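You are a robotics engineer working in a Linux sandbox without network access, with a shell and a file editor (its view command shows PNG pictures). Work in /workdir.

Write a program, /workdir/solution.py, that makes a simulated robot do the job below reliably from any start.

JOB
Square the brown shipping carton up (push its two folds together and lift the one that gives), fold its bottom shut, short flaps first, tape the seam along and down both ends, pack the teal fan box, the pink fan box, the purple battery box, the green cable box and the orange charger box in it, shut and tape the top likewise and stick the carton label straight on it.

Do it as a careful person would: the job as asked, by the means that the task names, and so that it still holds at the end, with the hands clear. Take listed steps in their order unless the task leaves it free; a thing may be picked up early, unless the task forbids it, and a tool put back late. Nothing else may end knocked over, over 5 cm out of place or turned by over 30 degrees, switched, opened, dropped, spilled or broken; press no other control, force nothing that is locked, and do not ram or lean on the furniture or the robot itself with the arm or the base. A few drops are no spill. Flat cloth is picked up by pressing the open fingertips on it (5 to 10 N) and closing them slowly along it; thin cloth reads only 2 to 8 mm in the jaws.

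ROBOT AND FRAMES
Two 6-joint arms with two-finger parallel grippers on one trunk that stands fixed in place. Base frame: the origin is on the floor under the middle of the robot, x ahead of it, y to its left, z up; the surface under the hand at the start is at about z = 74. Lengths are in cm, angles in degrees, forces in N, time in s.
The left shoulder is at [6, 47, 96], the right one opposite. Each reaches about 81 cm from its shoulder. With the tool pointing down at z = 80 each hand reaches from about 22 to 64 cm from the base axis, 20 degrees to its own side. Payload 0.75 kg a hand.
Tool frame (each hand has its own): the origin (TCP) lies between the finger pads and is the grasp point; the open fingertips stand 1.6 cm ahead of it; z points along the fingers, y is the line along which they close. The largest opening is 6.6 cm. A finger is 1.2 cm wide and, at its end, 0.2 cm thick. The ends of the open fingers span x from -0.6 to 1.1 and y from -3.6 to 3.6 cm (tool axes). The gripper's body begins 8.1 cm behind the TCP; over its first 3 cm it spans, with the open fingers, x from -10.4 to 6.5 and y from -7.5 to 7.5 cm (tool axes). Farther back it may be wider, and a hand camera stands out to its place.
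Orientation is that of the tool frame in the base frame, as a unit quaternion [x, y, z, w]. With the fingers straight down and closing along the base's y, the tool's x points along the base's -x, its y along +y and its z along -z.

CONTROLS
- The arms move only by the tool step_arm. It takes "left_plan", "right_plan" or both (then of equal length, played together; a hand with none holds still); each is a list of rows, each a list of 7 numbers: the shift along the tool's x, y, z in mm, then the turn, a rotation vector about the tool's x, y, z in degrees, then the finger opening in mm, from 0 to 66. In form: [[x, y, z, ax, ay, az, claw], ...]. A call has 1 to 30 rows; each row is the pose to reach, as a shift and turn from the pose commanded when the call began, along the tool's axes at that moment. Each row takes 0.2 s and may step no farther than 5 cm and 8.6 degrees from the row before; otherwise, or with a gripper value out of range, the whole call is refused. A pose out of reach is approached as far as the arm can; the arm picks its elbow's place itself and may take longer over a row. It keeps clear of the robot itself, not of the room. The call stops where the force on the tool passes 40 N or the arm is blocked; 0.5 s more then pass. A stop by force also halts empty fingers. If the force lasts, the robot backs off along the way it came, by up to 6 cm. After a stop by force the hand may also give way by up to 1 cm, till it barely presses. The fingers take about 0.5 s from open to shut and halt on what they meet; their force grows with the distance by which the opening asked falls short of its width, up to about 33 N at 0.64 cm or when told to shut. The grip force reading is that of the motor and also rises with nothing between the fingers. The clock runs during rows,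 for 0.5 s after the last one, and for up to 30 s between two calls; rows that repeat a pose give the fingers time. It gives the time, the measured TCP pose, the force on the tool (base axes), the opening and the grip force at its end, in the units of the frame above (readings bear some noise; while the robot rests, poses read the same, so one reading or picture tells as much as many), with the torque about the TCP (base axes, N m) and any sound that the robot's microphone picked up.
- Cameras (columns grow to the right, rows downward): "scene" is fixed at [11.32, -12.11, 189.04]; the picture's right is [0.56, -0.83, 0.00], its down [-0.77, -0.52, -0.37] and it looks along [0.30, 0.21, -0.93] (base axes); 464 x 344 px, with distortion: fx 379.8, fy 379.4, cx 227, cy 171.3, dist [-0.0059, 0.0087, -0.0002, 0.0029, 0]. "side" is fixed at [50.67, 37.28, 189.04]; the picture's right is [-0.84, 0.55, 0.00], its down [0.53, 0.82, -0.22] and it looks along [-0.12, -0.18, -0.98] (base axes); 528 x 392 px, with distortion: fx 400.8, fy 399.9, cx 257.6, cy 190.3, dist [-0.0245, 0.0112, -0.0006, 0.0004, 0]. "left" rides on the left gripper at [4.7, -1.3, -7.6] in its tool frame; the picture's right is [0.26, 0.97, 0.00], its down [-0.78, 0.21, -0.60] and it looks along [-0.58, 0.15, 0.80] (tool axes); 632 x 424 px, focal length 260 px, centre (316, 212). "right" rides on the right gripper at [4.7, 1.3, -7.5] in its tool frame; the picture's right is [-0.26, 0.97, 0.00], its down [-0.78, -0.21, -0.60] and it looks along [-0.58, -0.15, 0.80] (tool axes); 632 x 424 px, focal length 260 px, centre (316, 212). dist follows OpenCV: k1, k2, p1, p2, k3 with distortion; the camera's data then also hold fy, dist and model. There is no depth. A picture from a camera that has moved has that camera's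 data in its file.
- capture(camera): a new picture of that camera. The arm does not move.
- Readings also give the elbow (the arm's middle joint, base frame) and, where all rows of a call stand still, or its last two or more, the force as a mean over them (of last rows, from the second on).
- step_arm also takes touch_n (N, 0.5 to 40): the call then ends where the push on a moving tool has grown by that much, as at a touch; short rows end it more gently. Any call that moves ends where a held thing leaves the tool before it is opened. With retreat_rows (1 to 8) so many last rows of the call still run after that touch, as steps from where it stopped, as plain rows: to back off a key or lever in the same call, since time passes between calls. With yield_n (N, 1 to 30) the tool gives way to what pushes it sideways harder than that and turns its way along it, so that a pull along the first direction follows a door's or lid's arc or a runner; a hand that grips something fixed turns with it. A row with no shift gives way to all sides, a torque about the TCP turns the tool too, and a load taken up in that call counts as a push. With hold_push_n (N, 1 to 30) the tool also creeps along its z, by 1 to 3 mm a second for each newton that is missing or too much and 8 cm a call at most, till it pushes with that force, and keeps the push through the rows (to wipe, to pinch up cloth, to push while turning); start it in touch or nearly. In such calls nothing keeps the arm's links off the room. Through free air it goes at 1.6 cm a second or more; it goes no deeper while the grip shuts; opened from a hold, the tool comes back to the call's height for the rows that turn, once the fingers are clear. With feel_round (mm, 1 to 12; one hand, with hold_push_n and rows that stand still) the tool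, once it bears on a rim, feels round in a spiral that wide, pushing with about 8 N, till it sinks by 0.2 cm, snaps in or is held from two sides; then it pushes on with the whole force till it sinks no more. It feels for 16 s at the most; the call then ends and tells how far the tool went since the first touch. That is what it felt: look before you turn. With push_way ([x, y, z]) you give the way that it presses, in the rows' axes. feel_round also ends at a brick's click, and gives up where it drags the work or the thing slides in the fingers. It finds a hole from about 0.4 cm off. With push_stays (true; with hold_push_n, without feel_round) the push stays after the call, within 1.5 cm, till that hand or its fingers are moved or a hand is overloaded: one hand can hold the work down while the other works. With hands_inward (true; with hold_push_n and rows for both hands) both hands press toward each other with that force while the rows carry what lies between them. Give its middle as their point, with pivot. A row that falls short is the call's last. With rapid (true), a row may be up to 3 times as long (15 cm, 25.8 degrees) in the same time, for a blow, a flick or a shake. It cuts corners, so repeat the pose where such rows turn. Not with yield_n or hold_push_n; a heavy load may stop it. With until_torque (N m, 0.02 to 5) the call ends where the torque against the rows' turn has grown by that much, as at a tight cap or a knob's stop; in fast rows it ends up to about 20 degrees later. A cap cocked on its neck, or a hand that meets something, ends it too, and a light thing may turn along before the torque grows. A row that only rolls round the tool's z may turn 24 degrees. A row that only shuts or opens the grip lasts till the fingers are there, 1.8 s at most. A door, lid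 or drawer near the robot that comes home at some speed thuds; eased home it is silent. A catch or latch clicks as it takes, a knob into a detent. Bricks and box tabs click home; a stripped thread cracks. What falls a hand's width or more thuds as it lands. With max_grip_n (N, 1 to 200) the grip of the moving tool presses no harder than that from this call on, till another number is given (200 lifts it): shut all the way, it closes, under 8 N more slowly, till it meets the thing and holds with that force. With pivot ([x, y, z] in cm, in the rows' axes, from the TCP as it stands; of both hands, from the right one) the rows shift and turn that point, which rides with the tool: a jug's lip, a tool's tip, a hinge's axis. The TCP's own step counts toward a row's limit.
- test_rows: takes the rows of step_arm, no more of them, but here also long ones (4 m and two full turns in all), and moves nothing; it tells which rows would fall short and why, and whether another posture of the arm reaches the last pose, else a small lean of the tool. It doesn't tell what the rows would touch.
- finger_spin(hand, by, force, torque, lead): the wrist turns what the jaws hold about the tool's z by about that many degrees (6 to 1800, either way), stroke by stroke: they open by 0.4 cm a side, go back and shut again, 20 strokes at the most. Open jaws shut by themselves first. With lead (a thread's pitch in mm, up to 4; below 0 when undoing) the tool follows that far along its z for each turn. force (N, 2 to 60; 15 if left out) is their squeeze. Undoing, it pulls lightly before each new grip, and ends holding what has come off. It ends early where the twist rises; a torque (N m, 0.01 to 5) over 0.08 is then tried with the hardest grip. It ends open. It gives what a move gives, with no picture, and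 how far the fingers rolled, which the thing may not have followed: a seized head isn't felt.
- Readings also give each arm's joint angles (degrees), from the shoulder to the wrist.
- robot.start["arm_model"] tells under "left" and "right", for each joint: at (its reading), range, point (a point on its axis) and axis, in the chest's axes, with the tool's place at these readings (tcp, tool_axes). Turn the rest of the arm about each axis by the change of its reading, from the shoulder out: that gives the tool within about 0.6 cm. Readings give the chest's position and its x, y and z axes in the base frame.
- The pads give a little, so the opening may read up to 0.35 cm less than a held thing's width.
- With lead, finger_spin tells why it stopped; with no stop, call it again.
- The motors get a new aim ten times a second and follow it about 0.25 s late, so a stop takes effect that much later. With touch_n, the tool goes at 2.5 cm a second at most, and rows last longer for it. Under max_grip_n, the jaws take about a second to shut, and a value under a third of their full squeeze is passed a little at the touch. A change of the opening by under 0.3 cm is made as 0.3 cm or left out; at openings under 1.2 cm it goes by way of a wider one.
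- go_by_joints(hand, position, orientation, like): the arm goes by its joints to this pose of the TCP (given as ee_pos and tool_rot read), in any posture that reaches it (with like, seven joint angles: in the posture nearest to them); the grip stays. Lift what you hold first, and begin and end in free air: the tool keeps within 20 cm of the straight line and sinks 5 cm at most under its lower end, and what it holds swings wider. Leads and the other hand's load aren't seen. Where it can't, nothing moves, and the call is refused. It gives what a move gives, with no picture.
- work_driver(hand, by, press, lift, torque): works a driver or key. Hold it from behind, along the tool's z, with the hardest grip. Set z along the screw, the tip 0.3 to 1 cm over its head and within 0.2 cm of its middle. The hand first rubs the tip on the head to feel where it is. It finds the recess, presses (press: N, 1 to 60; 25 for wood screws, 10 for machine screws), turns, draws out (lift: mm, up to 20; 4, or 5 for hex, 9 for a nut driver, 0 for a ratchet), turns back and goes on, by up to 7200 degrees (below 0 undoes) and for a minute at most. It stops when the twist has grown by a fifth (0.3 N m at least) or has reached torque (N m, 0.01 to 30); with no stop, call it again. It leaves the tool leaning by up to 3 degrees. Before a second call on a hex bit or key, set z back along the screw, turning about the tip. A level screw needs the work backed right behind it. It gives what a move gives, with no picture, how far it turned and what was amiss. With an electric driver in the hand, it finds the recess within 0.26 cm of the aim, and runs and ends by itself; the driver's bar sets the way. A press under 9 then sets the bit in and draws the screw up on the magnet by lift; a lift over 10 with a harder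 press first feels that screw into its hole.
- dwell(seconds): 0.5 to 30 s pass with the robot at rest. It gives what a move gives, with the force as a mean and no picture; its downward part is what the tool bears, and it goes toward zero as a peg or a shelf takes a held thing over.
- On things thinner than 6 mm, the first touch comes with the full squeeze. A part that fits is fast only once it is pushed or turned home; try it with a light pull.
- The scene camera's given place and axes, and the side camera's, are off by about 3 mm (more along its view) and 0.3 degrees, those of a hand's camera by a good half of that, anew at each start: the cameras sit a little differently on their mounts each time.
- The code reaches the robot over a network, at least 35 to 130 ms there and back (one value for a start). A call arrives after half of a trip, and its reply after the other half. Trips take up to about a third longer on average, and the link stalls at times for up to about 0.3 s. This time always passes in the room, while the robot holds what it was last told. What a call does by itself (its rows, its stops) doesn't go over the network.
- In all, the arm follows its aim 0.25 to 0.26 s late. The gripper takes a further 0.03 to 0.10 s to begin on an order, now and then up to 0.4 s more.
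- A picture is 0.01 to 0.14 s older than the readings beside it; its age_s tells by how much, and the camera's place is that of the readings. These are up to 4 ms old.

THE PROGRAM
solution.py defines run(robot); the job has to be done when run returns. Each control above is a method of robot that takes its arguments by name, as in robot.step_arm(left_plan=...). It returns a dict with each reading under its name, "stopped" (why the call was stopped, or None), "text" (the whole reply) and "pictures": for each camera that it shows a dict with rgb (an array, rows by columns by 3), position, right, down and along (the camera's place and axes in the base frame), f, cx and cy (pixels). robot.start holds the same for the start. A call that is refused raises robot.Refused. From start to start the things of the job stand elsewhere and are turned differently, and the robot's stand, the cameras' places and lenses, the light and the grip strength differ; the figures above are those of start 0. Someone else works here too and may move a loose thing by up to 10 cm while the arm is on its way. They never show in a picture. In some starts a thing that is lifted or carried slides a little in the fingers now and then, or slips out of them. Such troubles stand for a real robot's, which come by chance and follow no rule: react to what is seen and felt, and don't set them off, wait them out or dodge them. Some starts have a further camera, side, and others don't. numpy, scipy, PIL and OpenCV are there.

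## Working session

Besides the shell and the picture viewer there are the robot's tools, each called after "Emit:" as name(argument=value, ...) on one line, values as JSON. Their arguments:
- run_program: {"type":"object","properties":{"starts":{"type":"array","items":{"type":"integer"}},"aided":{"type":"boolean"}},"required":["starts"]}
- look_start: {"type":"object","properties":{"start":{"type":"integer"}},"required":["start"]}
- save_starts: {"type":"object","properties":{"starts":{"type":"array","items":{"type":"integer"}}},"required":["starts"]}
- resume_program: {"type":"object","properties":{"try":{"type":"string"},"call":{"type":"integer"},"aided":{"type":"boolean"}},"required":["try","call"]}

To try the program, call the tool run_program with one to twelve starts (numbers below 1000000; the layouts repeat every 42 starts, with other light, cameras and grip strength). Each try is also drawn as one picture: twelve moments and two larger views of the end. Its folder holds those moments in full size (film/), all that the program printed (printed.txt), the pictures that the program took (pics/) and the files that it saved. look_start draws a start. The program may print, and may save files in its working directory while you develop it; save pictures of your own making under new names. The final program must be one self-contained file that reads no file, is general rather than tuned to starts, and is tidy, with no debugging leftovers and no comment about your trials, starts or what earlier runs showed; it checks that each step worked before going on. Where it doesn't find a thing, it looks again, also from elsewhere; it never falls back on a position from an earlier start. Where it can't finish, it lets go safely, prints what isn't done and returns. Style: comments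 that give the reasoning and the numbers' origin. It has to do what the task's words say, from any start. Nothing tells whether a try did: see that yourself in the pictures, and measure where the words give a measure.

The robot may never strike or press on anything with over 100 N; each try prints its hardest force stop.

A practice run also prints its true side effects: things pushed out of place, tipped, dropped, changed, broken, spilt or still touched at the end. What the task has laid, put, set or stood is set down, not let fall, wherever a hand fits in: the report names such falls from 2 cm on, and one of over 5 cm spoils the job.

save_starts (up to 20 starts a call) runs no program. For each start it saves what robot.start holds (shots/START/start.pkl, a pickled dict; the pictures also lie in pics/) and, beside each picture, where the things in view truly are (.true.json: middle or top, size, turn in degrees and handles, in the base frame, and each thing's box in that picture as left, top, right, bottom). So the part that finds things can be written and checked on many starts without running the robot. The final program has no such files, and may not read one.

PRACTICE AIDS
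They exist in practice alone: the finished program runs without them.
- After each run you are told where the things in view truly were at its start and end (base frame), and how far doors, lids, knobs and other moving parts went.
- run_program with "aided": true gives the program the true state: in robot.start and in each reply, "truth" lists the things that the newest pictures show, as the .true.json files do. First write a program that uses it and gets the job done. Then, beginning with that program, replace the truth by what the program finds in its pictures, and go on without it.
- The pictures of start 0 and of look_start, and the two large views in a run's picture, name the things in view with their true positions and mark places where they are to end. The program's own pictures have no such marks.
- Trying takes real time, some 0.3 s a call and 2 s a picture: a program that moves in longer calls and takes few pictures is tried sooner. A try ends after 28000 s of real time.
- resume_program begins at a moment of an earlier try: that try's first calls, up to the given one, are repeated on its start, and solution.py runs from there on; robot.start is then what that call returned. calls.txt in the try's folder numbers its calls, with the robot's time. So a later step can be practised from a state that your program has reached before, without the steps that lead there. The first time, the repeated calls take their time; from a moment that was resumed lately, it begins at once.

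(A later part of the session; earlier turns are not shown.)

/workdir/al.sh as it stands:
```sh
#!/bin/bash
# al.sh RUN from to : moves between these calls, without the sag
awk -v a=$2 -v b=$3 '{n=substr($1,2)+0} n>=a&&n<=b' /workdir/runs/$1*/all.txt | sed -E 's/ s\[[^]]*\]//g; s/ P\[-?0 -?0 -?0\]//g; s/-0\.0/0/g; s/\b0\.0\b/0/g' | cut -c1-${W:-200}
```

```bash
cd /workdir && cat src/4_bench.py src/5_carton.py
```

```text
# ---------------------------------------------------------------------------------------------
# The bench: what stands where
# ---------------------------------------------------------------------------------------------

def looking(target, axes, distance):
    """Has the target in the half of the hand camera's picture that the fingers leave free."""
    return Way(target, axes, OPEN, at=vec(4.7, 0, -7.6) + distance * vec(-sin(17), 0, cos(17)))


class Bench:
    """Finds the things and keeps their places."""

    def __init__(self, robot):
        self.arms = Arms(robot)
        self.eyes = Eyes(robot, self.arms)
        self.left, self.right = self.both = self.arms.both
        self.move = self.arms.move
        self.carton = self.angle = self.spot = self.gun = self.label = None
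        self.twist = 0.0
        self.boxes = {}
        self.seen = None, []
        self.folded = False  # whether the long flaps that are up have been down once

    def lookout(self, arm, back=0):
        """High and to the side of the carton, looking at it and hiding little from the fixed cameras."""
        return looking(vec(37, 4, 80), pointing(-70 * arm.side, 62), 47 + back)

    def withdraw(self, *arms):
        away = [arm for arm in arms if np.abs(arm.aim - arm.joints(self.lookout(arm))).max() > 0.1]
        if away:
            self.move({arm: self.lookout(arm) for arm in away}, step=4, turn=8, swing=True)

    def views(self, *arms):
        """From the fixed cameras and these hands; the last ones again if no arm has moved since."""
        if self.seen[0] != (self.arms.calls, arms):
            self.seen = (self.arms.calls, arms), self.eyes.room() + [self.eyes.hand(arm) for arm in arms]
        return list(self.seen[1])

    def sweep(self, arm):
        """Views of this arm's side of the table from above, for what the fixed cameras miss."""
        for x, y in ((33, 40), (50, 36), (42, 20)):
            self.move({arm: looking(vec(x, y * arm.side, TABLE), DOWN, 42)}, step=4, turn=8, swing=True)
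            yield self.eyes.hand(arm)

    def seek(self, thing, arm, views, allowed=lambda points: True):
        """The thing's place, if need be after looking from elsewhere."""
        place = thing.search(views, allowed)
        if place is None:
            views = list(self.sweep(arm))
            place = thing.search(views + self.eyes.room(), allowed)
            self.withdraw(arm)
        if place is None:
            raise Trouble(f"the {thing.name} is nowhere to be seen")
        return place

    def seek_box(self, colour, views):
        """The orange box is nearly the colour of the carton and of the leaflet's drawings; it is not sought there."""
        def allowed(points):
            beside = (np.abs(self.carton.local(points)[..., :2]) > self.footprint).any(-1)
            return (beside & (points[..., 1] > 8) & ((points[..., 0] < self.far) | (points[..., 1] > 28))
                    if colour == "orange" else points[..., 1] > -15)
        return self.seek(BOXES[colour], self.left, views, allowed)

    def seek_gun(self, views):
        return self.seek(GUN, self.right, views, lambda points: points[..., 1] < 5)

    def seek_label(self, views):
        return self.seek(LABEL, self.right, views, lambda points: points[..., 1] < -18)

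    def survey(self):
        """Calibrates the arms, lines the fixed cameras up with them on the flat carton, and finds all things."""
        self.arms.zero(*self.both)
        self.eyes.calibrate()
        self.withdraw(*self.both)
        views = self.views(*self.both)
        rough = self.seek(FLAT_CARTON, self.right, views)
        self.carton, self.footprint = FLAT_CARTON.refine(views[-2:], rough) or rough, (15, 22)
        self.eyes.line_up(views, CARD, placed(self.carton, *FLAT_CARTON.parts))
        self.move({arm: looking(vec(41, 38 * arm.side, TABLE), DOWN, 45) for arm in self.both},
                  step=4, turn=8, swing=True)
        views += [self.eyes.hand(arm) for arm in self.both]
        self.measure_table(views)
        self.gun, self.label = self.seek_gun(views), self.seek_label(views)
        self.boxes = {colour: self.seek_box(colour, views) for colour in BOXES}
        self.withdraw(*self.both)

    def measure_table(self, views):
        """The table's near edge, the wall 5 cm beyond its left end, and the leaflet's foot behind the carton."""
        grid = table_grid(0)
        green = np.max([view.sample(view.mask("table"), grid) for view in views[-2:]], axis=0)
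        self.near = grid[np.argmax(green.mean(1) > 0.1), 0, 0]
        self.wall = grid[0, green.mean(0) > 0.1, 1].max(initial=55) + 5
        steepest = min(views[:len(self.eyes.fixed)], key=lambda view: view.axes[2, 2])
        paper = cv2.blur(steepest.sample(steepest.mask("white"), grid), (9, 3)) > 0.6
        paper &= (grid[..., 0] > 45) & (np.abs(grid[..., 1] - 5) < 20)
        self.far = grid[paper, 0].min(initial=76)

    def gap(self, points):
        """How far each point is from the loose things and the leaflet."""
        blocks = [*gun_blocks(self.gun), feeder_block(self.label),
                  *(Block(place, SIZES[colour]) for colour, place in self.boxes.items())]
        return np.min([self.far - points[..., 0], *(b.gap(points) for b in blocks)], axis=0)

    def roomiest(self, places, points, margin, cost):
        """The cost and the cheapest of these places, where the points keep their margin or come nearest to it."""
        turns = {yaw: points @ rot(Z, yaw).T for yaw in {place.yaw for place in places}}
        lack = np.maximum(margin - self.gap(np.array([turns[p.yaw] + (p.x, p.y, TABLE) for p in places])), 0).max(1)
        costs = 20 * lack + [cost(place) for place in places]
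        return costs.min(), places[costs.argmin()]

    def find_carton(self, thing, *arms, spread=(3, 3, 10)):
        """Looks, also with these hands, where the carton was left, then as far around as someone may have moved it."""
        self.withdraw(*arms)
        for attempt in range(3):
            views = self.views(*arms)
            place = thing.refine(views, self.carton, spread)
            if place is None or place.distance(self.carton) > 3:
                place = thing.refine(views, thing.refine(views, self.carton, (12, 12, 30)) or self.carton, spread)
            if place:
                self.carton = replace(place, yaw=self.carton.yaw + wrap(place.yaw - self.carton.yaw, 180))
                return views
            if arms:
                self.move({arm: self.lookout(arm, 3 + 3 * attempt) for arm in arms}, swing=True)
        raise Trouble("the carton does not look as it should by now")

    def approach(self, arm, thing, place, hover, seek):
        """Hovers over the thing until a look from there finds it right under the hand."""
        for attempt in range(5):
            self.move({arm: hover(place)}, step=4, swing=True)
            self.arms.settle(arm)
            found = thing.refine([self.eyes.hand(arm)], place)
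            print('approach', thing.name, *(np.round(list(vars(p).values()), 2) for p in (place, found) if p))
            if found and found.distance(place) < 1.5:
                hover(found)
                return found
            if found is None:
                self.withdraw(arm)
            place = found or seek(self.views(arm))
        raise Trouble(f"the {thing.name} is not found from near by")


# ---------------------------------------------------------------------------------------------
# Squaring, turning and tumbling the carton
# ---------------------------------------------------------------------------------------------

FLAT_HALF = 21.4  # from the flat carton's middle to a fold


def finger(side):
    """The end of one open finger, in the tool's axes."""
    return vec(0, side * OPEN / 2, 1.6)


class Handler(Bench):

    def make_room(self, margin):
        """Slides the flat carton under two fingertips to where the hands fit in beside its folds."""
        hands = np.array([(x, side * (FLAT_HALF + out), z) for x in (-1.8, 0, 1.8) for side, out, z in (
            (1, 1.4, 0), (1, 3.4, 3), (1, 5.6, 6.4), (1, 8.5, 6.4), (1, 11.3, 6), (-1, 1.4, 0), (-1, 3.6, 5.6))])
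        rim = np.array([(x, y, 0.5) for x in np.linspace(-14.2, 14.2, 13) for y in np.linspace(-FLAT_HALF, FLAT_HALF, 19)
                        if abs(x) > 14 or abs(y) > 21 or abs(y) > 11 and abs(x) < 1])

        def cost(place):
            effort = 0.3 * place.distance(now) + 0.02 * abs(place.yaw - now.yaw) + (4 + 3 * attempt) * (place != now)
            reach = max(place.x - 45, 0) + max(place.y - 13, 0) + 2 * max(self.near + 11 - place.x, 0)
            # The flaps that rise must pass the edge of the robot's base plate.
            under = 18.3 - min(place(-14.2, y)[0] for y in (-FLAT_HALF, 14))
            return effort + reach + 0.5 * max(abs(place.yaw) - 7, 0) + 50 * max(under, 0)

        def tip(arm, place, height, push=0 * Z):
            return arm.reaching(Way(place(0, 13 * arm.side, height), DOWN, 0, push))

        for attempt in range(3):
            now = self.carton
            places = [Place(now.x + dx, now.y + dy, now.yaw * share) for dx in range(-12, 9)
                      for dy in np.arange(-9, 9.1, 0.5) for share in (0, 0.25, 0.5, 0.75, 1)]
            # The hands may also take the folds a little off their middle.
            choices = {aside: self.roomiest(places, np.r_[hands + aside * X, rim], margin, cost)
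                       for aside in (0, -1.5, -3, 2)}
            self.aside = min(choices, key=lambda aside: choices[aside][0] + abs(aside))
            goal = choices[self.aside][1]
            print('roomiest', np.round(list(vars(goal).values()), 1), self.aside, round(choices[self.aside][0], 1))
            if goal.distance(now) < 1 and abs(goal.yaw - now.yaw) < 3:
                return
            self.move({arm: tip(arm, now, 12) for arm in self.both}, swing=True)
            self.move({arm: tip(arm, now, 3) for arm in self.both})
            # The table's friction, about half the push, is added along the way.
            drag = {arm: 2.5 * unit(tip(arm, goal, 0).point - tip(arm, now, 0).point) - 5 * Z for arm in self.both}
            self.move({arm: [tip(arm, now, 1, -5 * Z), tip(arm, goal, 1, drag[arm]), tip(arm, goal, 1),
                             tip(arm, goal, 4), tip(arm, goal, 12)] for arm in self.both}, step=1)
            self.carton = goal
            self.find_carton(FLAT_CARTON, *self.both, spread=(6, 6, 15))

    def on_edge(self, floor, angle, push=(0, 0), off=(0, 0)):
        """The open right hand astride the tube's upper edge: one pad beside it, one fingertip on top.

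        `floor` is the wall that lies on the table; `push` and `off` are inward and upward.
        """
        tilt = np.interp(angle, (10, 30), (18, 24))
        depth = OPEN * sin(tilt)
        return Way(floor(*upper_edge(-1, angle) + (self.aside, off[0] + depth * sin(tilt), off[1] - depth)),
                   floor.axes @ rot(X, tilt) @ DOWN, OPEN, floor.axes @ vec(0, *push), finger(-1))

    def at_fold(self, floor, angle, push, off=0.0, height=0.0):
        """The left fingers as a stop at the fold that stays down, leaning clear of the rising wall."""
        return Way(floor(self.aside, LONG - 0.1 + off, self.level[self.left] + height + np.interp(angle, (10, 40), (0, 0.5))),
                   floor.axes @ rot(X, -max(19, angle - 50)) @ DOWN, 0, floor.axes @ vec(0, -push, -push / 8))

    def prise(self, force, ledge):
        """Pushes the folds together and lifts the right one; tells whether the carton gave.

        Flat, it is close to a dead centre: it opens only if the long walls take the push, so the
        left fingers lean until their tip meets the lower layer and the right ones bear on the upper.
        """
        # A leaning fingertip digs in if it slides on the table, so the carton is pushed the last bit up to it.
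        gap = 0.7
        floor = self.carton.moved(0, FLAT_HALF - LONG + BOARD + gap)

        def station(arm, angle, push, off=0.0, height=0.0, down=0.0):
            if arm is self.left:
                way = replace(self.at_fold(floor, angle, push, off, height), at=TIP - 0.5 * X,
                              axes=floor.axes @ rot(X, -max(9, 0.25 * angle)) @ DOWN @ rot(Z, 90))
            else:
                way = Way(floor(*upper_edge(-1, angle) + (self.aside, 0.3 - off, self.level[arm] + height - 1.3)),
                          floor.axes @ rot(X, 3 + 0.5 * angle) @ DOWN, 0, floor.axes @ Y * push)
            return replace(way, push=way.push - down * Z)

        def go(*stations, **how):
            self.move({arm: [station(arm, *numbers) for numbers in stations] for arm in self.both}, **how)

        def apart(distance):
            print('apart', np.linalg.norm(self.left.here().point - self.right.here().point))
            return abs(np.linalg.norm(self.left.here().point - self.right.here().point) - distance) < 1.3

        self.level, beside = dict.fromkeys(self.both, 0.0), {self.left: 0, self.right: gap + 1}
        # The hands come down over the carton; on their way out they nudge aside what stands too close to it.
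        go((2, 0, -3, 12), swing=True)
        go((2, 0, -3, 2.4))
        go((2, 0, 2.8, 2.2), step=1.5, touching=True)
        self.move({arm: station(arm, 2, 0, off, 2) for arm, off in beside.items()})
        for arm, off in beside.items():
            self.level[arm] = self.arms.touch(arm, station(arm, 2, 0, off, -2), 6, step=0.25) - 2
        # A stop shifts the arms' aim; that is made good in free air before the tips are pressed down.
        for height, down in ((0.7, 0), (0, 4)):
            self.move({arm: station(arm, 2, 0, off, height, down) for arm, off in beside.items()}, step=0.4)
        print('level', np.round(list(self.level.values()), 2))
        if max(self.level.values()) < ledge:  # else a hand has come down on something
            self.move({self.right: station(self.right, 2, 6, 0, 0, 4)}, step=0.4, hold=1)
            go((2, 10, 0, 0, 4), hold=1)
        if max(self.level.values()) < ledge and apart(2 * FLAT_HALF):
            go((2, force, 0, 0, 2), (8, force), step=0.5, hold=2)
            if apart(2 * FLAT_HALF):
                go((12, 18), (17, 14), (25, 10), (45, 6), step=0.8)
                # Opened to 45 degrees, the folds are 2.8 cm closer than those of a carton lifted flat.
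                if apart(2 * FLAT_HALF - 2.8):
                    go((52, 5), step=1.5, hold=4)  # it keeps 11 degrees of that
                    go((45, 2), (30, 0), (15, 0, 1.3), step=1.5, touching=True)
                    self.move({self.right: self.right.way.shifted(7 * Z)})
                    self.carton = floor
                    return True
                go((25, 6), (2, 6), step=1.5)
        self.move({arm: [station(arm, 2, 0, off + 0.3, height) for height in (0.5, 12)] for arm, off in beside.items()},
                  step=1.5)
        return False

    def open_up(self, sagged):
        """Raises the tube against the left fingers, sliding it along to give them room, and holds it."""
        floor = self.carton
        for height, swing in ((9, True), (2, False), (0.1, False)):
            self.move({self.left: self.at_fold(floor, sagged, 0, 0.8, height),
                       self.right: self.on_edge(floor, sagged, off=(-1, height))}, step=2, swing=swing, touching=height < 1)
        slide = np.clip(floor.y - 3, 0, 16.5)
        stations = [(floor.moved(0, np.interp(angle, (max(sagged, 25), 80), (0, -slide))), angle, 5)
                    for angle in np.linspace(sagged, 80, 6)]
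        self.move({self.left: [self.at_fold(*station) for station in stations],
                   self.right: [self.on_edge(at, angle, (push, 0), (0, 0.3)) for at, angle, push in stations]},
                  step=1, turn=4)
        self.carton = stations[-1][0]
        self.move({self.right: self.on_edge(self.carton, 80, (3, -8))})
        aside = self.at_fold(self.carton, 80, 0, 3, 3)
        self.move({self.left: [self.at_fold(self.carton, 80, 0, 1.5, 1.5), aside, aside.shifted(19 * Z)]})

    def overbend(self, start):
        """The left fingertips lean the tube over to the folds' limit of 135 degrees and let the card set.

        Held there for some seconds, it springs back by just the 45 degrees to square.
        """
        def on_top(angle, push=0.0, height=0.0):
            return Way(self.carton(*upper_edge(1, angle) + (0, -5, height)), self.carton.axes @ DOWN, 0, -push * Z)

        self.move({self.left: on_top(start, 0, 4)}, swing=True)
        self.move({self.left: on_top(start, 7)}, step=1)
        if self.right.way.push.any():
            self.move({self.right: [self.on_edge(self.carton, start, off=off) for off in ((-1, 1), (-5, 7))]})
        self.move({self.left: [on_top(a, np.interp(a, (100, 125), (7, 2))) for a in np.linspace(start, 137, 8)]}, step=1)
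        self.arms.wait(6)
        self.move({self.left: [*(on_top(a, 2) for a in np.linspace(135, 93, 6)), on_top(93, 0, 1), on_top(93, 0, 6)]}, step=1)

    def find_tube(self):
        self.withdraw(*self.both)
        views = self.views(*self.both)
        numbers = self.carton.x, self.carton.y, self.carton.yaw, 80
        for spread in ((8, 8, 15, 70), (2, 2, 5, 10)):
            numbers = fit(views, CARD, tube, numbers, spread)
        self.carton, self.angle = Place(*numbers[:3]), numbers[3]
        print('tube', np.round(numbers, 1))
        if abs(self.angle - 90) > 84:  # flat, whose place is its middle
            self.carton, self.angle = self.carton.moved(0, (BOARD - WIDE) * cos(self.angle)), None

    def open_flat(self):
        for margin, force, ledge in ((0.5, 22, 0.35), (1, 26, 0.45), (1.5, 28, 0.6)):
            self.find_carton(FLAT_CARTON, *self.both)
            self.make_room(margin)
            if self.prise(force, ledge):
                self.angle = 11
                return
        raise Trouble("the flat carton does not open")

    def square(self):
        for _ in range(5):
            if self.angle is not None:
                self.find_tube()
            if self.angle is None:
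                self.open_flat()
            if abs(self.angle - 90) < 9:
                return
            if self.angle < 65:
                self.open_up(self.angle)
            self.overbend(80 if self.angle < 65 else self.angle)
        raise Trouble("the carton does not stay square")

    def on_flap_edge(self, arm, place, foot, pitch, height, claw, back=0.0, angle=90):
        """A hand at the short flap that faces the robot while the carton lies; at a pitch of 90 it stands.

        `foot` is how far the carton reaches from its walls' middle to the end that it will stand on.
        The hands are nearly level and high on the flaps: so they pass over the robot's base plate
        at first, and are still within reach at the end.
        """
        frame, skew = place.axes @ rot(Y, pitch), rot(X, angle - 90)
        middle = place(0, 0, WIDE * cos(pitch) + foot * sin(pitch) + height)
        point = vec(2.6 - WALL / 2 - FLAP - back, arm.side * (LONG - BOARD / 2), -WIDE) + skew @ Z * (WIDE + 6.9)
        return Way(middle + frame @ point, frame @ skew @ pointing(0, self.dip + 2 * back), claw, at=TCP)

    def choose_dip(self):
        """The flattest grip on the lying carton's flaps at which the hands' cameras clear the base plate."""
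        for self.dip in range(3, 16, 2):
            ways = {arm: self.on_flap_edge(arm, self.carton, 0, 0, -0.3, 0, 0, self.angle) for arm in self.both}
            if all(clearance(*arm.forward(arm.asked(way)), BASE) > 0.3 for arm, way in ways.items()):
                return

    def choose_spot(self, nearest, foot):
        """Where the standing carton is worked on: well on the table, in reach and with room to turn it."""
        def cost(place):
            beyond = any(arm.solve(self.on_flap_edge(arm, place, foot, 90, 0.5, 0), spare=2) is None for arm in self.both)
            return 0.3 * abs(place.y - 4) + 0.4 * place.x + 6 * max(self.near + 10.2 - place.x, 0) + 100 * beyond

        places = [Place(x, y) for x in np.arange(nearest, 45, 0.5) for y in np.arange(-4, 14, 0.5)]
        _, self.spot = self.roomiest(places, np.r_[disc(16.2, (0, 0, 0.5)), disc(17.5, (0, 0, 6))], 0.5, cost)

    def stand_up(self, foot):
        """Pinches the short flaps of the lying carton and stands it on the spot."""
        start = self.carton

        def go(*stations, **how):
            self.move({arm: [self.on_flap_edge(arm, place, foot, *rest) for place, *rest in stations]
                       for arm in self.both}, **how)

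        go((start, 0, 8, 5, 6, self.angle), swing=True)
        go((start, 0, 0, 5, 6, self.angle))
        go((start, 0, 0, 5, 0, self.angle), step=1.5)
        self.arms.grip(0, *self.both)
        if not all(0.1 < arm.opening < 0.5 for arm in self.both):
            raise Trouble("the fingers missed the carton's flaps")
        go(*((start.toward(self.spot, pitch / 90), pitch, np.interp(pitch, (75, 90), (1.5, 0.4)), 0)
             for pitch in range(0, 91, 10)), step=2, turn=6)
        go((self.spot, 90, -0.3, 0), step=0.4, hold=2, touching=True)
        self.arms.grip(4, *self.both)
        self.move({arm: [replace(arm.way.shifted(vec(-4, 0, 0.5)), axes=pointing(0, 80)),
                         replace(arm.way.shifted(vec(-6, 0, 6)), axes=pointing(0, 65))] for arm in self.both}, step=2)
        self.carton, self.angle = self.spot, 90

    def stands_on_head(self):
        """Whether the standing carton's outline fits better than the lying one's; updates the place."""
        self.withdraw(*self.both)
        views, standing = self.views(*self.both), HEADSTAND.refine(self.views(*self.both), self.spot, (6, 6, 15))
        if standing is None:
            return False
        lying = tube(*fit(views, CARD, tube, (self.carton.x, self.carton.y, self.carton.yaw, 90), (8, 6, 15, 10)))
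        print('headstand', cover(views, CARD, placed(standing, *HEADSTAND.parts)), cover(views, CARD, lying))
        if cover(views, CARD, placed(standing, *HEADSTAND.parts)) < cover(views, CARD, lying):
            return False
        self.carton = standing
        return True

    def stand_on_head(self):
        if self.spot and self.stands_on_head():
            return
        self.square()
        self.choose_dip()
        self.choose_spot(34, WALL / 2 + FLAP)
        self.stand_up(WALL / 2 + FLAP)
        if not self.stands_on_head():
            raise Trouble("the carton does not stand")

    def lay_over(self):
        """Tips the carton, taped end away from the robot, onto its side; its end walls now bear a squeeze.

        The hands hold it toward its near side, so that they end above the things beside it.
        """
        start, goal = self.carton, self.spot.moved(1)

        def station(arm, pitch, height, out=0.0, push=0.0):
            place = start.toward(goal, min(pitch / 40, 1))
            frame, outward = place.axes @ rot(Y, pitch), place.axes @ Y * arm.side
            middle = place(0, 0, (WALL / 2 + FLAP) * cos(pitch) + WIDE * sin(pitch) + height)
            return Way(middle + frame @ vec(-5, 0, -1) + outward * (LONG + out),
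                       place.axes @ rot(X, 6 * arm.side) @ rot(Y, 0.95 * pitch + 18) @ pointing(-90 * arm.side, 0),
                       OPEN, -push * outward, vec(0, 0, 1.6))

        def go(*stations, **how):
            self.move({arm: [station(arm, *numbers) for numbers in stations] for arm in self.both}, **how)

        go((0, 8, 4), swing=True)
        go((0, 0, 3))
        go((0, 0, 0), (0, 0, 0, 18), step=0.8, hold=1)
        go((0, 3, 0, 18), step=1.2)
        go(*((pitch, 3, 0, 18) for pitch in range(10, 91, 20)), step=2)
        go((90, 0, 0, 18), step=0.8, hold=1)
        go((90, 0, 0.5), (90, 0, 3), step=1.2)
        go((90, 15, 6))
        self.carton = goal.moved(-FLAP / 2)

    def taped_side(self):
        """Where the taped bottom is, as the tape on the right end wall shows it. All ways have the same outline."""
        view = self.find_carton(OPEN_CARTON, *self.both, spread=(5, 3, 10))[-1]
        patch = np.array([[(x, -LONG, z) for x in (-1, 0, 1)] for z in (5.5, 6.5, 7.5)])
        tans = {side: view.sample(view.tan, self.carton(0, 0, WIDE) + patch @ (self.carton.axes @ rot(Y, pitch)).T).mean()
                for side, pitch in (("up", 0), ("far", 90), ("down", 180))}
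        print('side', tans)
        return max(tans, key=tans.get)

    def turn_upright(self):
        self.dip = 3
        self.choose_spot(38.5, WALL / 2 + BOARD)
        if self.taped_side() == "up":
            self.lay_over()
        if self.taped_side() == "far":
            self.carton = self.carton.moved((FLAP - BOARD) / 2)
            self.choose_dip()
            self.stand_up(WALL / 2 + BOARD)
        if self.taped_side() != "down":
            raise Trouble("the carton does not stand on its bottom")

    def twist_to(self, goal, top, wall):
        """Turns the shut carton between open fingertips, the left ones on the wall that faces `wall`.

        They slide on the card, so only their push turns it; packed, it needs them toward opposite corners.
        """
        start = self.carton
        squeeze, aside, dip = (12, 0, 58) if self.boxes else (15, 2.5 * np.clip((goal.yaw - start.yaw) / 20, -1, 1), 65)

        def on_wall(arm, place, out, height=0.0, push=0.0):
            azimuth = place.yaw + wall + (0 if arm is self.left else 180)
            normal, along, _ = rot(Z, azimuth).T
            point = place(0, 0, top - 2.5 + height) + normal * ((LONG if wall % 180 else WIDE) + out) - along * aside
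            return arm.reaching(Way(point, pointing(azimuth + 180, dip), OPEN, -push * normal))

        def go(*stations, **how):
            self.move({arm: [on_wall(arm, *station) for station in stations] for arm in self.both}, **how)

        go((start, 2, 7), swing=True)
        go((start, 2.5, 4.5), (start, 2))
        self.carton = start.toward(goal, 0.5)
        # It is slid to the spot first, as its corners need the room there.
        go((start, 0, 0, squeeze), *((replace(goal, yaw=yaw), 0, 0, squeeze) for yaw in np.linspace(start.yaw, goal.yaw, 10)),
           step=1.3)
        self.carton = goal
        go((goal, 1.2), (goal, 2, 4), (goal, 2, 7))

    def push_out(self, top):
        """It turns about where its weight lies and so creeps toward the robot; both hands push it back."""
        def station(arm, x, height=0.0):
            return Way(vec(x - WIDE, self.carton.y + 9 * arm.side, TABLE + top - 3 + height), pointing(0, 72), OPEN)

        near, far = self.carton.x - 2, self.spot.x + 0.5
        self.move({arm: station(arm, near, 8) for arm in self.both}, swing=True)
        self.move({arm: [station(arm, near), station(arm, far), station(arm, far - 2), station(arm, far - 2, 8)]
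                   for arm in self.both}, step=1.2)
        self.carton = replace(self.carton, x=self.spot.x)

    def turn_round(self, top):
        """By 180 degrees, so that the other end faces the right hand, in strokes as long as the wrists allow."""
        for _ in range(8):
            self.find_carton(carton(top), *self.both, spread=(6, 4, 45))
            if abs(self.carton.yaw - 180) > 8 or abs(self.carton.y - self.spot.y) > 4:
                wall = 90 * np.ceil((35 - self.carton.yaw) / 90)
                self.twist_to(replace(self.spot, yaw=min(135 - wall, 180)), top, wall)
            elif self.carton.x < self.spot.x - 3:
                self.push_out(top)
            else:
                self.carton = self.carton.moved(yaw=-180)
                return
        raise Trouble("the carton does not turn")
```

```bash
cd /workdir && cat src/7_tape.py src/9_label.py
```

```text
# ---------------------------------------------------------------------------------------------
# Taping
# ---------------------------------------------------------------------------------------------

# In the gun's frame: where the handle is gripped, the roller's middle, and the centre of its 4.5 N.
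HANDLE, ROLLER, GUN_CENTRE = vec(-8.5, -1.8, 2.9), vec(14.1, -5.0, 3.4), vec(2.5, 0.2, 2.9)
ROLLER_RADIUS, NOSE, TAPE = 1.1, 23.5, 4.8
GUN_BODY = np.r_[disc(5.6, (3.6, 0.85, 0)), disc(5.6, (3.6, 0.85, 5.8)), block(vec(5.7, 5.2, 5.6), (12.5, -3.6, 2.8))]
IN_LINE = np.column_stack([Z, Y, -X])  # the gun's axes in the tool's, with the handle along the fingers


class Taper(Folder):

    def on_handle(self, raised=0.0, claw=0.0):
        """The hand on the gun's handle, which is raised about the nose; at 50 degrees they are in line."""
        frame = self.gun.axes @ rot(X, self.lean)
        return Way(self.gun(*HANDLE) + NOSE * frame @ vec(1 - cos(raised), 0, sin(raised)),
                   frame @ pointing(0, np.interp(raised, (10, 50), (90, 50))), claw, at=TCP)

    def hanging(self, height):
        return Way(self.gun(*HANDLE + (*self.plumb, NOSE + height)), self.gun.axes @ DOWN, 0, at=TCP)

    def dragging(self, raised):
        """On the way from in line to hanging, at the height at which the nose still bears on the table."""
        way = self.on_handle(50).toward(self.hanging(0), (raised - 50) / 40)
        return way.shifted(Z * (TABLE + 0.2 + NOSE * sin(raised) + HANDLE[2] * cos(raised) - way.point[2]))

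    def choose_lift(self, top):
        """Leans the hand away from the carton, and has the gun come to hang where it meets nothing on the way."""
        blocks = Block(self.carton, (2 * WIDE, 2 * LONG, top)), feeder_block(self.label), *BASE

        def cost(plumb):
            self.plumb = plumb
            ways = [self.dragging(raised) for raised in range(58, 91, 8)]
            body = np.vstack([way.tcp + (GUN_BODY - HANDLE) @ (way.axes @ IN_LINE).T for way in ways])
            return 20 * max(1.5 - min(b.gap(body).min() for b in blocks), 0) + np.hypot(plumb[0] + 2, plumb[1])

        for self.lean in range(0, 21, 4):
            way = self.on_handle()
            if clearance(way.tcp, way.axes, blocks[:1]) > 0.7:
                break
        self.plumb = min(itertools.product(range(-8, 5, 2), range(-10, 5)), key=cost)

    def take_gun(self, top):
        """Takes the gun so that it points along the fingers; held crosswise it would twist out of them.

        With its nose left on the table, it turns between the pads as the handle is raised. The pads
        hold so little twist that the nose must stay down until the gun hangs nearly plumb.
        """
        right = self.right

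        def hover(gun):
            self.gun = gun
            self.choose_lift(top)
            return self.on_handle(claw=5.6).backed(11)

        for _ in range(3):
            self.approach(right, GUN, self.gun, hover, self.seek_gun)
            self.move({right: self.on_handle(claw=5.6)}, step=1.5)
            self.arms.grip(0, right)
            if 1.9 < right.opening < 2.5:
                self.move({right: [self.on_handle(a) for a in range(4, 53, 4)]}, step=2, turn=5)
                right.load = 4.5, IN_LINE @ (GUN_CENTRE - HANDLE)
                self.move({right: [*map(self.dragging, (58, 66, 74, 82)), self.hanging(4)]}, step=1.5, turn=4)
                return
            self.arms.grip(5.6, right)
            self.move({right: hover(self.gun)})
        raise Trouble("the tape gun's handle cannot be gripped")

    def put_gun(self):
        right = self.right
        self.move({right: self.hanging(5)}, swing=True)
        self.move({right: self.on_handle(50).shifted(2 * Z)}, step=1.5, turn=4, touching=True)
        right.load = None
        self.move({right: [self.on_handle(a) for a in range(50, 5, -4)]}, step=2, turn=5, touching=True)
        self.arms.touch(right, self.on_handle().shifted(-0.6 * Z), 10, step=0.25)
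        self.arms.grip(5.6, right)
        self.move({right: self.on_handle(claw=5.6).backed(12)})

    def return_gun(self):
        """From wherever the hand is with it: up and off the carton first."""
        right = self.right
        if right.load and right.opening > 1:
            if right.way.point[1] > self.carton.y - LONG - 8:
                self.move({right: replace(right.way.shifted(vec(0, -2, 4)), push=0 * Z)})
            self.move({right: self.rolling(-23, max(right.way.point[2] - TABLE, 12), 70)})
            self.put_gun()
        right.load = None

    def rolling(self, y, height, dip, along=0.0, down=0.0):
        """The gun's roller over the seam, its handle toward the right and raised by `dip`.

        Pressed down, the arm carries it sideways by a millimetre for each newton.
        """
        twist = rot(Y, self.twist)
        return Way(self.carton(-0.1 * down, y, height), self.carton.axes @ pointing(90, dip, 90) @ twist.T, 0,
                   self.carton.axes @ vec(0, along, -down), twist @ IN_LINE @ (ROLLER - HANDLE))

    def aim_gun(self, top, start, taped):
        """Hovers over the seam and finds how far the gun is twisted between the pads.

        The tape only takes within 1.3 cm of the seam, which is 3 degrees of twist. The left hand looks
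        along the seam, or at the first strip's end, and sees the tape at the gun's nose.
        """
        right, (across, ahead, _), self.twist = self.right, self.carton.axes.T, 0.0
        self.move({right: self.rolling(-20, max(top + 5, 18), 50)}, swing=True)
        for _ in range(4):
            self.move({right: self.rolling(start - 1, top + ROLLER_RADIUS + 3, 45)})
            self.arms.settle(right)
            view, roller = self.eyes.hand(self.left), right.here(right.way.at).point
            nose, clear = view.band(view.tan, line(roller + ahead, 2 * Z), across, TAPE)
            if taped:
                seam, plain = view.band(view.tan, line(self.carton(0, LONG, top - 1), -2 * Z), across, TAPE)
            else:
                seam, plain = view.band(view.shade, line(self.carton(0, 5, top), 6 * ahead), across, 0.3)
            print('aim', np.round([nose, clear, seam, plain], 2), right.force)
            if clear < 0.15:
                raise Trouble("the tape gun sits askew in the hand")
            off = nose - (seam if plain > 0.1 and abs(seam) < 2 else 0)
            self.twist -= np.degrees(off / NOSE)
            if abs(off) < 0.7:
                return

    def lay_strip(self, top, start):
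        """Rolls tape from `start` along the seam, over its right end and down the wall, and cuts it.

        The gun rocks in the jaws: on the top its roller trails by 2.5 cm, on the wall it hangs 2.7 cm low.
        """
        right, high, out = self.right, top + ROLLER_RADIUS, -LONG - ROLLER_RADIUS

        def roll(*stations, **how):
            self.move({right: [self.rolling(*station) for station in stations]}, **how)
            return right.here(right.way.at).point[2] - right.way.point[2]

        roll((start, high + 2, 45))
        self.arms.heard.clear()
        roll((start, high + 0.5, 45), (start - 2, high - 0.8, 45, 0, 8), (start - 4, high - 0.8, 45, -2, 8), step=0.8)
        if "rip" not in " ".join(self.arms.heard):  # no tape comes off the roll
            roll((start - 4, high + 3, 45))
            return
        roll((-5, high - 0.8, 45, -3, 8), (out - 0.5, high - 0.8, 36, -1, 8), step=1)
        for past in (2.6, 3.6, 4.6):  # until the roller is not held up by the top any more
            roll((out - past, high + 0.4, 31, -2, 1), step=0.6)
            held = roll((out - past + 0.5, top - 0.7, 30, 0, 1), step=0.8, hold=1)
            print('corner', past, held, right.force)
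            if held < 0.7:
                break
        roll((out + 0.4, top - 0.7, 30, 6, 2), (out + 0.4, top - 1.3, 30, 6, 3), step=0.8)
        low = max(top - 5.5, 7)  # where the nose still clears the table
        roll((out + 0.4, low, 30, 6, 3), step=1)
        roll((out - 0.6, low - 0.3, 48, 4, 3), (out - 2.2, low - 0.5, 65, 3, 2), step=1.5, turn=4)
        roll((out - 4, low - 0.5, 65, 0, 1), (out - 9, low - 0.5, 65), step=1.5)
        print('strip', self.arms.heard)

    def see_tape(self, top):
        """Looks at the seam's right half and tells how far from its middle on it is taped without a gap."""
        view = self.find_carton(carton(top), self.right)[-1]
        way = np.arange(0, LONG + 6, 0.2)
        tan = view.sample(view.tan, np.array([[self.carton(x, -min(s, LONG), top - max(s - LONG, 0)) for s in way]
                                              for x in (-4, -1, 0, 1, 4)]))
        bare = (np.median(tan[1:4], axis=0) - tan[::4].min(0) < 0.1) & (np.abs(way - LONG) > 1)
        print('taped', way[bare].min(initial=way[-1]), np.round((np.median(tan[1:4], axis=0) - tan[::4].min(0))[::4] * 100).astype(int))
        return way[bare].min(initial=way[-1])

    def hold_down(self, top):
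        """The left fingertips astride the seam's left end, so that the tape does not drag the carton."""
        astride = self.tip((OPEN / 2, LONG - 1.6, top), -90, 38, claw=OPEN)
        self.move({self.left: astride.shifted(4 * Z)}, swing=True)
        self.move({self.left: [astride, replace(astride, push=-12 * Z)]}, step=1.2)

    def release(self):
        if self.left.way.push.any():
            free = self.left.way.shifted(3 * Z, push=0 * Z)
            self.move({self.left: [free, free.backed(6)]})

    def tape_right_end(self, top, second):
        """The left hand holds the flaps down, and does not let go of them while they are not taped."""
        start = 8 if second else 3
        for _ in range(5):
            taped = self.see_tape(top)
            if taped > LONG + 5:
                self.release()
                self.folded = False
                return
            if second or taped > 4:
                self.release()
                self.hold_down(top)
            elif not self.left.way.push.any():
                self.shut(top)
                self.find_carton(carton(top), self.right)
            try:
                self.take_gun(top)
                self.aim_gun(top, start, second)
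                self.lay_strip(top, start)
            except Trouble as trouble:
                print(f"While taping, {trouble}.")
                self.arms.push_again()
            self.return_gun()
        raise Trouble("the tape does not take")


# ---------------------------------------------------------------------------------------------
# The label
# ---------------------------------------------------------------------------------------------

HELD = LABEL_SIZE[0] / 2 - 1.6  # from its middle to the fingertips, within the 2.4 cm that overhang the feeder
LABEL_ASIDE = 4.6  # from the seam to its middle: the leaflet shows it centred on a long flap
STUCK_LABEL = replace(LABEL, paint=(("white",), ("table", "brown")), parts=(block(LABEL_SIZE, (0, 0, TOP)),))


class Labeller(Packer):

    def take_label(self):
        """Pinches its free end, as level as the tape gun and the robot's base plate allow, and peels it off."""
        right = self.right

        def hover(label):
            self.label = label
            return right.reaching(looking(label(0, 0, LABEL_HEIGHT), label.axes @ DOWN, 24))

        def station(dip, claw, back=0.0, height=0.0):
            return Way(self.label(-HELD - back, 0, LABEL_HEIGHT + height), self.label.axes @ pointing(0, dip, 90), claw,
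                       cocked=True)

        def cost(dip):
            way = station(dip, 3, 3)
            if any(right.solve(station(dip, 3, back, height), spare=2) is None for back, height in ((0, 0), (3, 8))):
                return np.inf
            return dip + 30 * max(1 - clearance(way.tcp, way.axes, BASE + gun_blocks(self.gun)), 0)

        self.approach(right, LABEL, self.label, hover, self.seek_label)
        dip = min(range(25, 56, 5), key=cost)
        self.move({right: station(dip, 3, 3, 8)}, swing=True)
        self.move({right: station(dip, 3, 3)}, step=2)
        self.arms.settle(right, within=0.12)
        # The hand rises as it shuts, or the upper fingertip would come down on the feeder's edge.
        self.move({right: [station(dip, 3), station(dip, 1.8, 0, 0.3), station(dip, 0, 0, 0.9)]}, step=1, hold=4, touching=True)
        self.move({right: [station(dip, 0, 0.5, 2), station(dip, 0, 3, 6)]}, step=0.7)
        self.move({right: station(25, 0, 5, 14)}, step=1.5)

    def over_flap(self, height, back=0.0, claw=0.0):
        """The label's held end over its place. At a dip of 25 degrees the lower finger lies almost flat."""
        twist = rot(Y, self.twist)
        return Way(self.carton(LABEL_ASIDE, -HELD - back, TOP + height), self.carton.axes @ pointing(90, 25, 90) @ twist.T,
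                   claw, cocked=True)

    def aim_label(self):
        """Holds the label over the carton and turns it straight; tells whether there is one in the fingers."""
        def shape(along, across, twist, droop):
            axes = self.carton.axes @ rot(Z, 90) @ rot(Y, droop) @ rot(Z, twist)
            return [self.right.here().point + (block(LABEL_SIZE) + (HELD + along, across, 0)) @ axes.T]

        self.twist = 0.0
        self.move({self.right: self.over_flap(9),
                   self.left: looking(self.carton(LABEL_ASIDE, 0, TOP + 5), pointing(-90, 70), 22)}, swing=True)
        for _ in range(3):
            self.arms.settle(self.right)
            views = [self.eyes.hand(self.left)]
            numbers = fit(views, STUCK_LABEL.paint, shape, (0, 0, 0, 39), (1, 1.5, 20, 5))
            share, area = evidence(views, STUCK_LABEL.paint, shape(*numbers))
            print('label', np.round(numbers, 1), share, area)
            if share < 0.7 or area < 40:
                return False
            if abs(numbers[2]) < 2:
                break
            self.twist += numbers[2]
            self.move({self.right: self.over_flap(9)})
        return True

    def lay_label(self):
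        """The free end goes down first. The left hand holds it there while the right one draws away, then smooths it."""
        left, right = self.both

        def pressing(y, height, claw, down=0.0):
            return Way(self.carton(LABEL_ASIDE, y, TOP + height), self.carton.axes @ pointing(-90, 65), claw, -down * Z)

        for _ in range(3):
            self.take_label()
            if self.aim_label():
                break
            self.withdraw(*self.both)
        else:
            raise Trouble("the label does not come off its feeder")
        self.move({right: self.over_flap(0.6)}, step=0.8, touching=True)
        self.move({left: pressing(3, 4, 4)}, swing=True)
        self.move({left: pressing(3, 0, 4, 8)}, step=1)
        self.move({right: [self.over_flap(1, 0, 1), self.over_flap(1, 1.5, 1), self.over_flap(1.2, 4, 1),
                           self.over_flap(8, 8, 1)]}, step=0.7)
        self.withdraw(right)
        for claw in (0.8, 3.2, 5.6):
            for end in (-5.1, 5.1):
                self.move({left: [replace(left.way.shifted(1.2 * Z), push=0 * Z), pressing(-end / 4, 1.2, claw),
                                  pressing(-end / 4, 0, claw, 7), pressing(end, 0, claw, 7)]}, step=0.8)
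        self.move({left: pressing(5, 5, OPEN)})

    def label_skew(self):
        """How far the label on the carton is turned from its edges; None if there is none on it."""
        label = STUCK_LABEL.refine(self.find_carton(carton(TOP), *self.both), self.carton.moved(LABEL_ASIDE, 0, 90))
        print('stuck', label and (self.carton.local(label()), wrap(label.yaw - self.carton.yaw - 90, 180)))
        return label and abs(wrap(label.yaw - self.carton.yaw - 90, 180))

    def stick_label(self):
        if self.label_skew() is None:
            self.lay_label()
        skew = self.label_skew()
        if skew is None or skew > 6:
            raise Trouble("no label lies straight on the carton")
```

```bash
cd /workdir && ls runs/145_start4 runs/145_start0 runs/145_start30; ./al.sh 145_start4 500 520; cat runs/145_start4/printed.txt | tail; tail -12 runs/145_start4/log.txt
```

```text
runs/145_start0:
all.txt
calls.txt
ck1.pkl
ck10.pkl
ck11.pkl
ck12.pkl
ck13.pkl
ck14.pkl
ck2.pkl
ck3.pkl
ck4.pkl
ck5.pkl
ck6.pkl
ck7.pkl
ck8.pkl
ck9.pkl
fail215.png
fail533.png
fail601.png
fail634.png
film
film.png
log.txt
pics
printed.txt
solution.py
views.pkl

runs/145_start30:
all.txt
calls.txt
ck1.pkl
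fail102.png
fail56.png
fail84.png
film
film.png
log.txt
pics
printed.txt
solution.py
views.pkl

runs/145_start4:
all.txt
calls.txt
ck1.pkl
ck10.pkl
ck11.pkl
ck12.pkl
ck13.pkl
ck14.pkl
ck15.pkl
ck16.pkl
ck17.pkl
ck18.pkl
ck2.pkl
ck3.pkl
ck4.pkl
ck5.pkl
ck6.pkl
ck7.pkl
ck8.pkl
ck9.pkl
fail509.png
film
film.png
log.txt
pics
printed.txt
solution.py
views.pkl
#500 release:1624 L p[42.3 21.1 90.9] e[-0.1 -0.1 -0.2] F[4 0 -2] o6.59
#510 back_off:1911 L p[37.0 4.2 80.1] e[0 0.2 0.1] F[0 0 -3] o6.59
#511 back_off:1913 L p[27.4 30.8 115.1] e[0.1 0.1 0] F[-2 0 -3] o6.59
#512 lift:1735 L p[27.4 30.8 115.2] e[0.1 0.1 0] F[-4 0 -2] o6.59
#513 back_off:1911 R p[36.8 3.8 80.3] e[-0.2 -0.2 0.3] F[0 1 -2] o6.56
#514 back_off:1913 R p[26.9 -22.6 115.4] e[-0.2 0.2 0.1] F[0 1 -2] o6.56
#515 lift:1735 R p[26.9 -22.6 115.5] e[-0.2 0.2 0.1] F[0 0 -4] o6.56
   ! 490 {'stopped in row 13 (right hand)': 'the force on the tool changed by as much as was asked; the c'} [('39.5 17.7 86.1', '-0 -0 3'), ('27.7 -30.1 76.7', '1 -0 0')]
   ! 491 {'stopped in row 2 (right hand)': 'the force on the tool changed by as much as was asked; the c'} [('39.5 17.7 86.1', '0 0 1'), ('27.6 -30.1 76.5', '-0 1 1')]
   ! 492 {'stopped in row 2 (right hand)': 'the force on the tool changed by as much as was asked; the c'} [('39.5 17.7 86.1', '0 -0 1'), ('27.6 -30.1 76.4', '1 1 1')]
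taped 18.8 [32 32 32 32 32 31 32 31 31 31 31 32 31 31 32 33 30 37 39 40 41 39 37 37]
== 16 taping the top to the other end: call 500 t=792 cpu=1 carton 38.9 5.2 -1 | C[48.0 4.5 79.2]-91/90 btf90 carton[44.5 -39.0 81.5]-90/0 ftf90 label[47.1 -39.0 77.7]-90/0 ltf90 rtf90
stuck (array([27.1, 15.8,  0. ]), np.float64(-46.07092862356356))
stuck (array([27.2, 16.5,  0. ]), np.float64(-82.1489868464641))
FAILED in 17 call 509 Trouble('no label lies straight on the carton') C[48.0 4.5 79.2]-91/90 btf90 carton[44.5 -39.0 81.5]-90/0 ftf90 label[47.1 -39.0 77.7]-90/0 ltf90 rtf90 ['stick_label:1898']
While sticking the label on, no label lies straight on the carton.
stuck (array([25.4, 14.4,  0. ]), np.float64(0.7929061599794522))
stuck (array([25.4, 14.4,  0. ]), np.float64(0.7929061599794522))
== 17 sticking the label on: call 520 t=804 cpu=2 carton 38.9 5.0 -1 | C[48.0 4.5 79.2]-91/90 btf90 carton[44.5 -39.0 81.5]-90/0 ftf90 label[47.1 -39.0 77.7]-90/0 ltf90 rtf90
```

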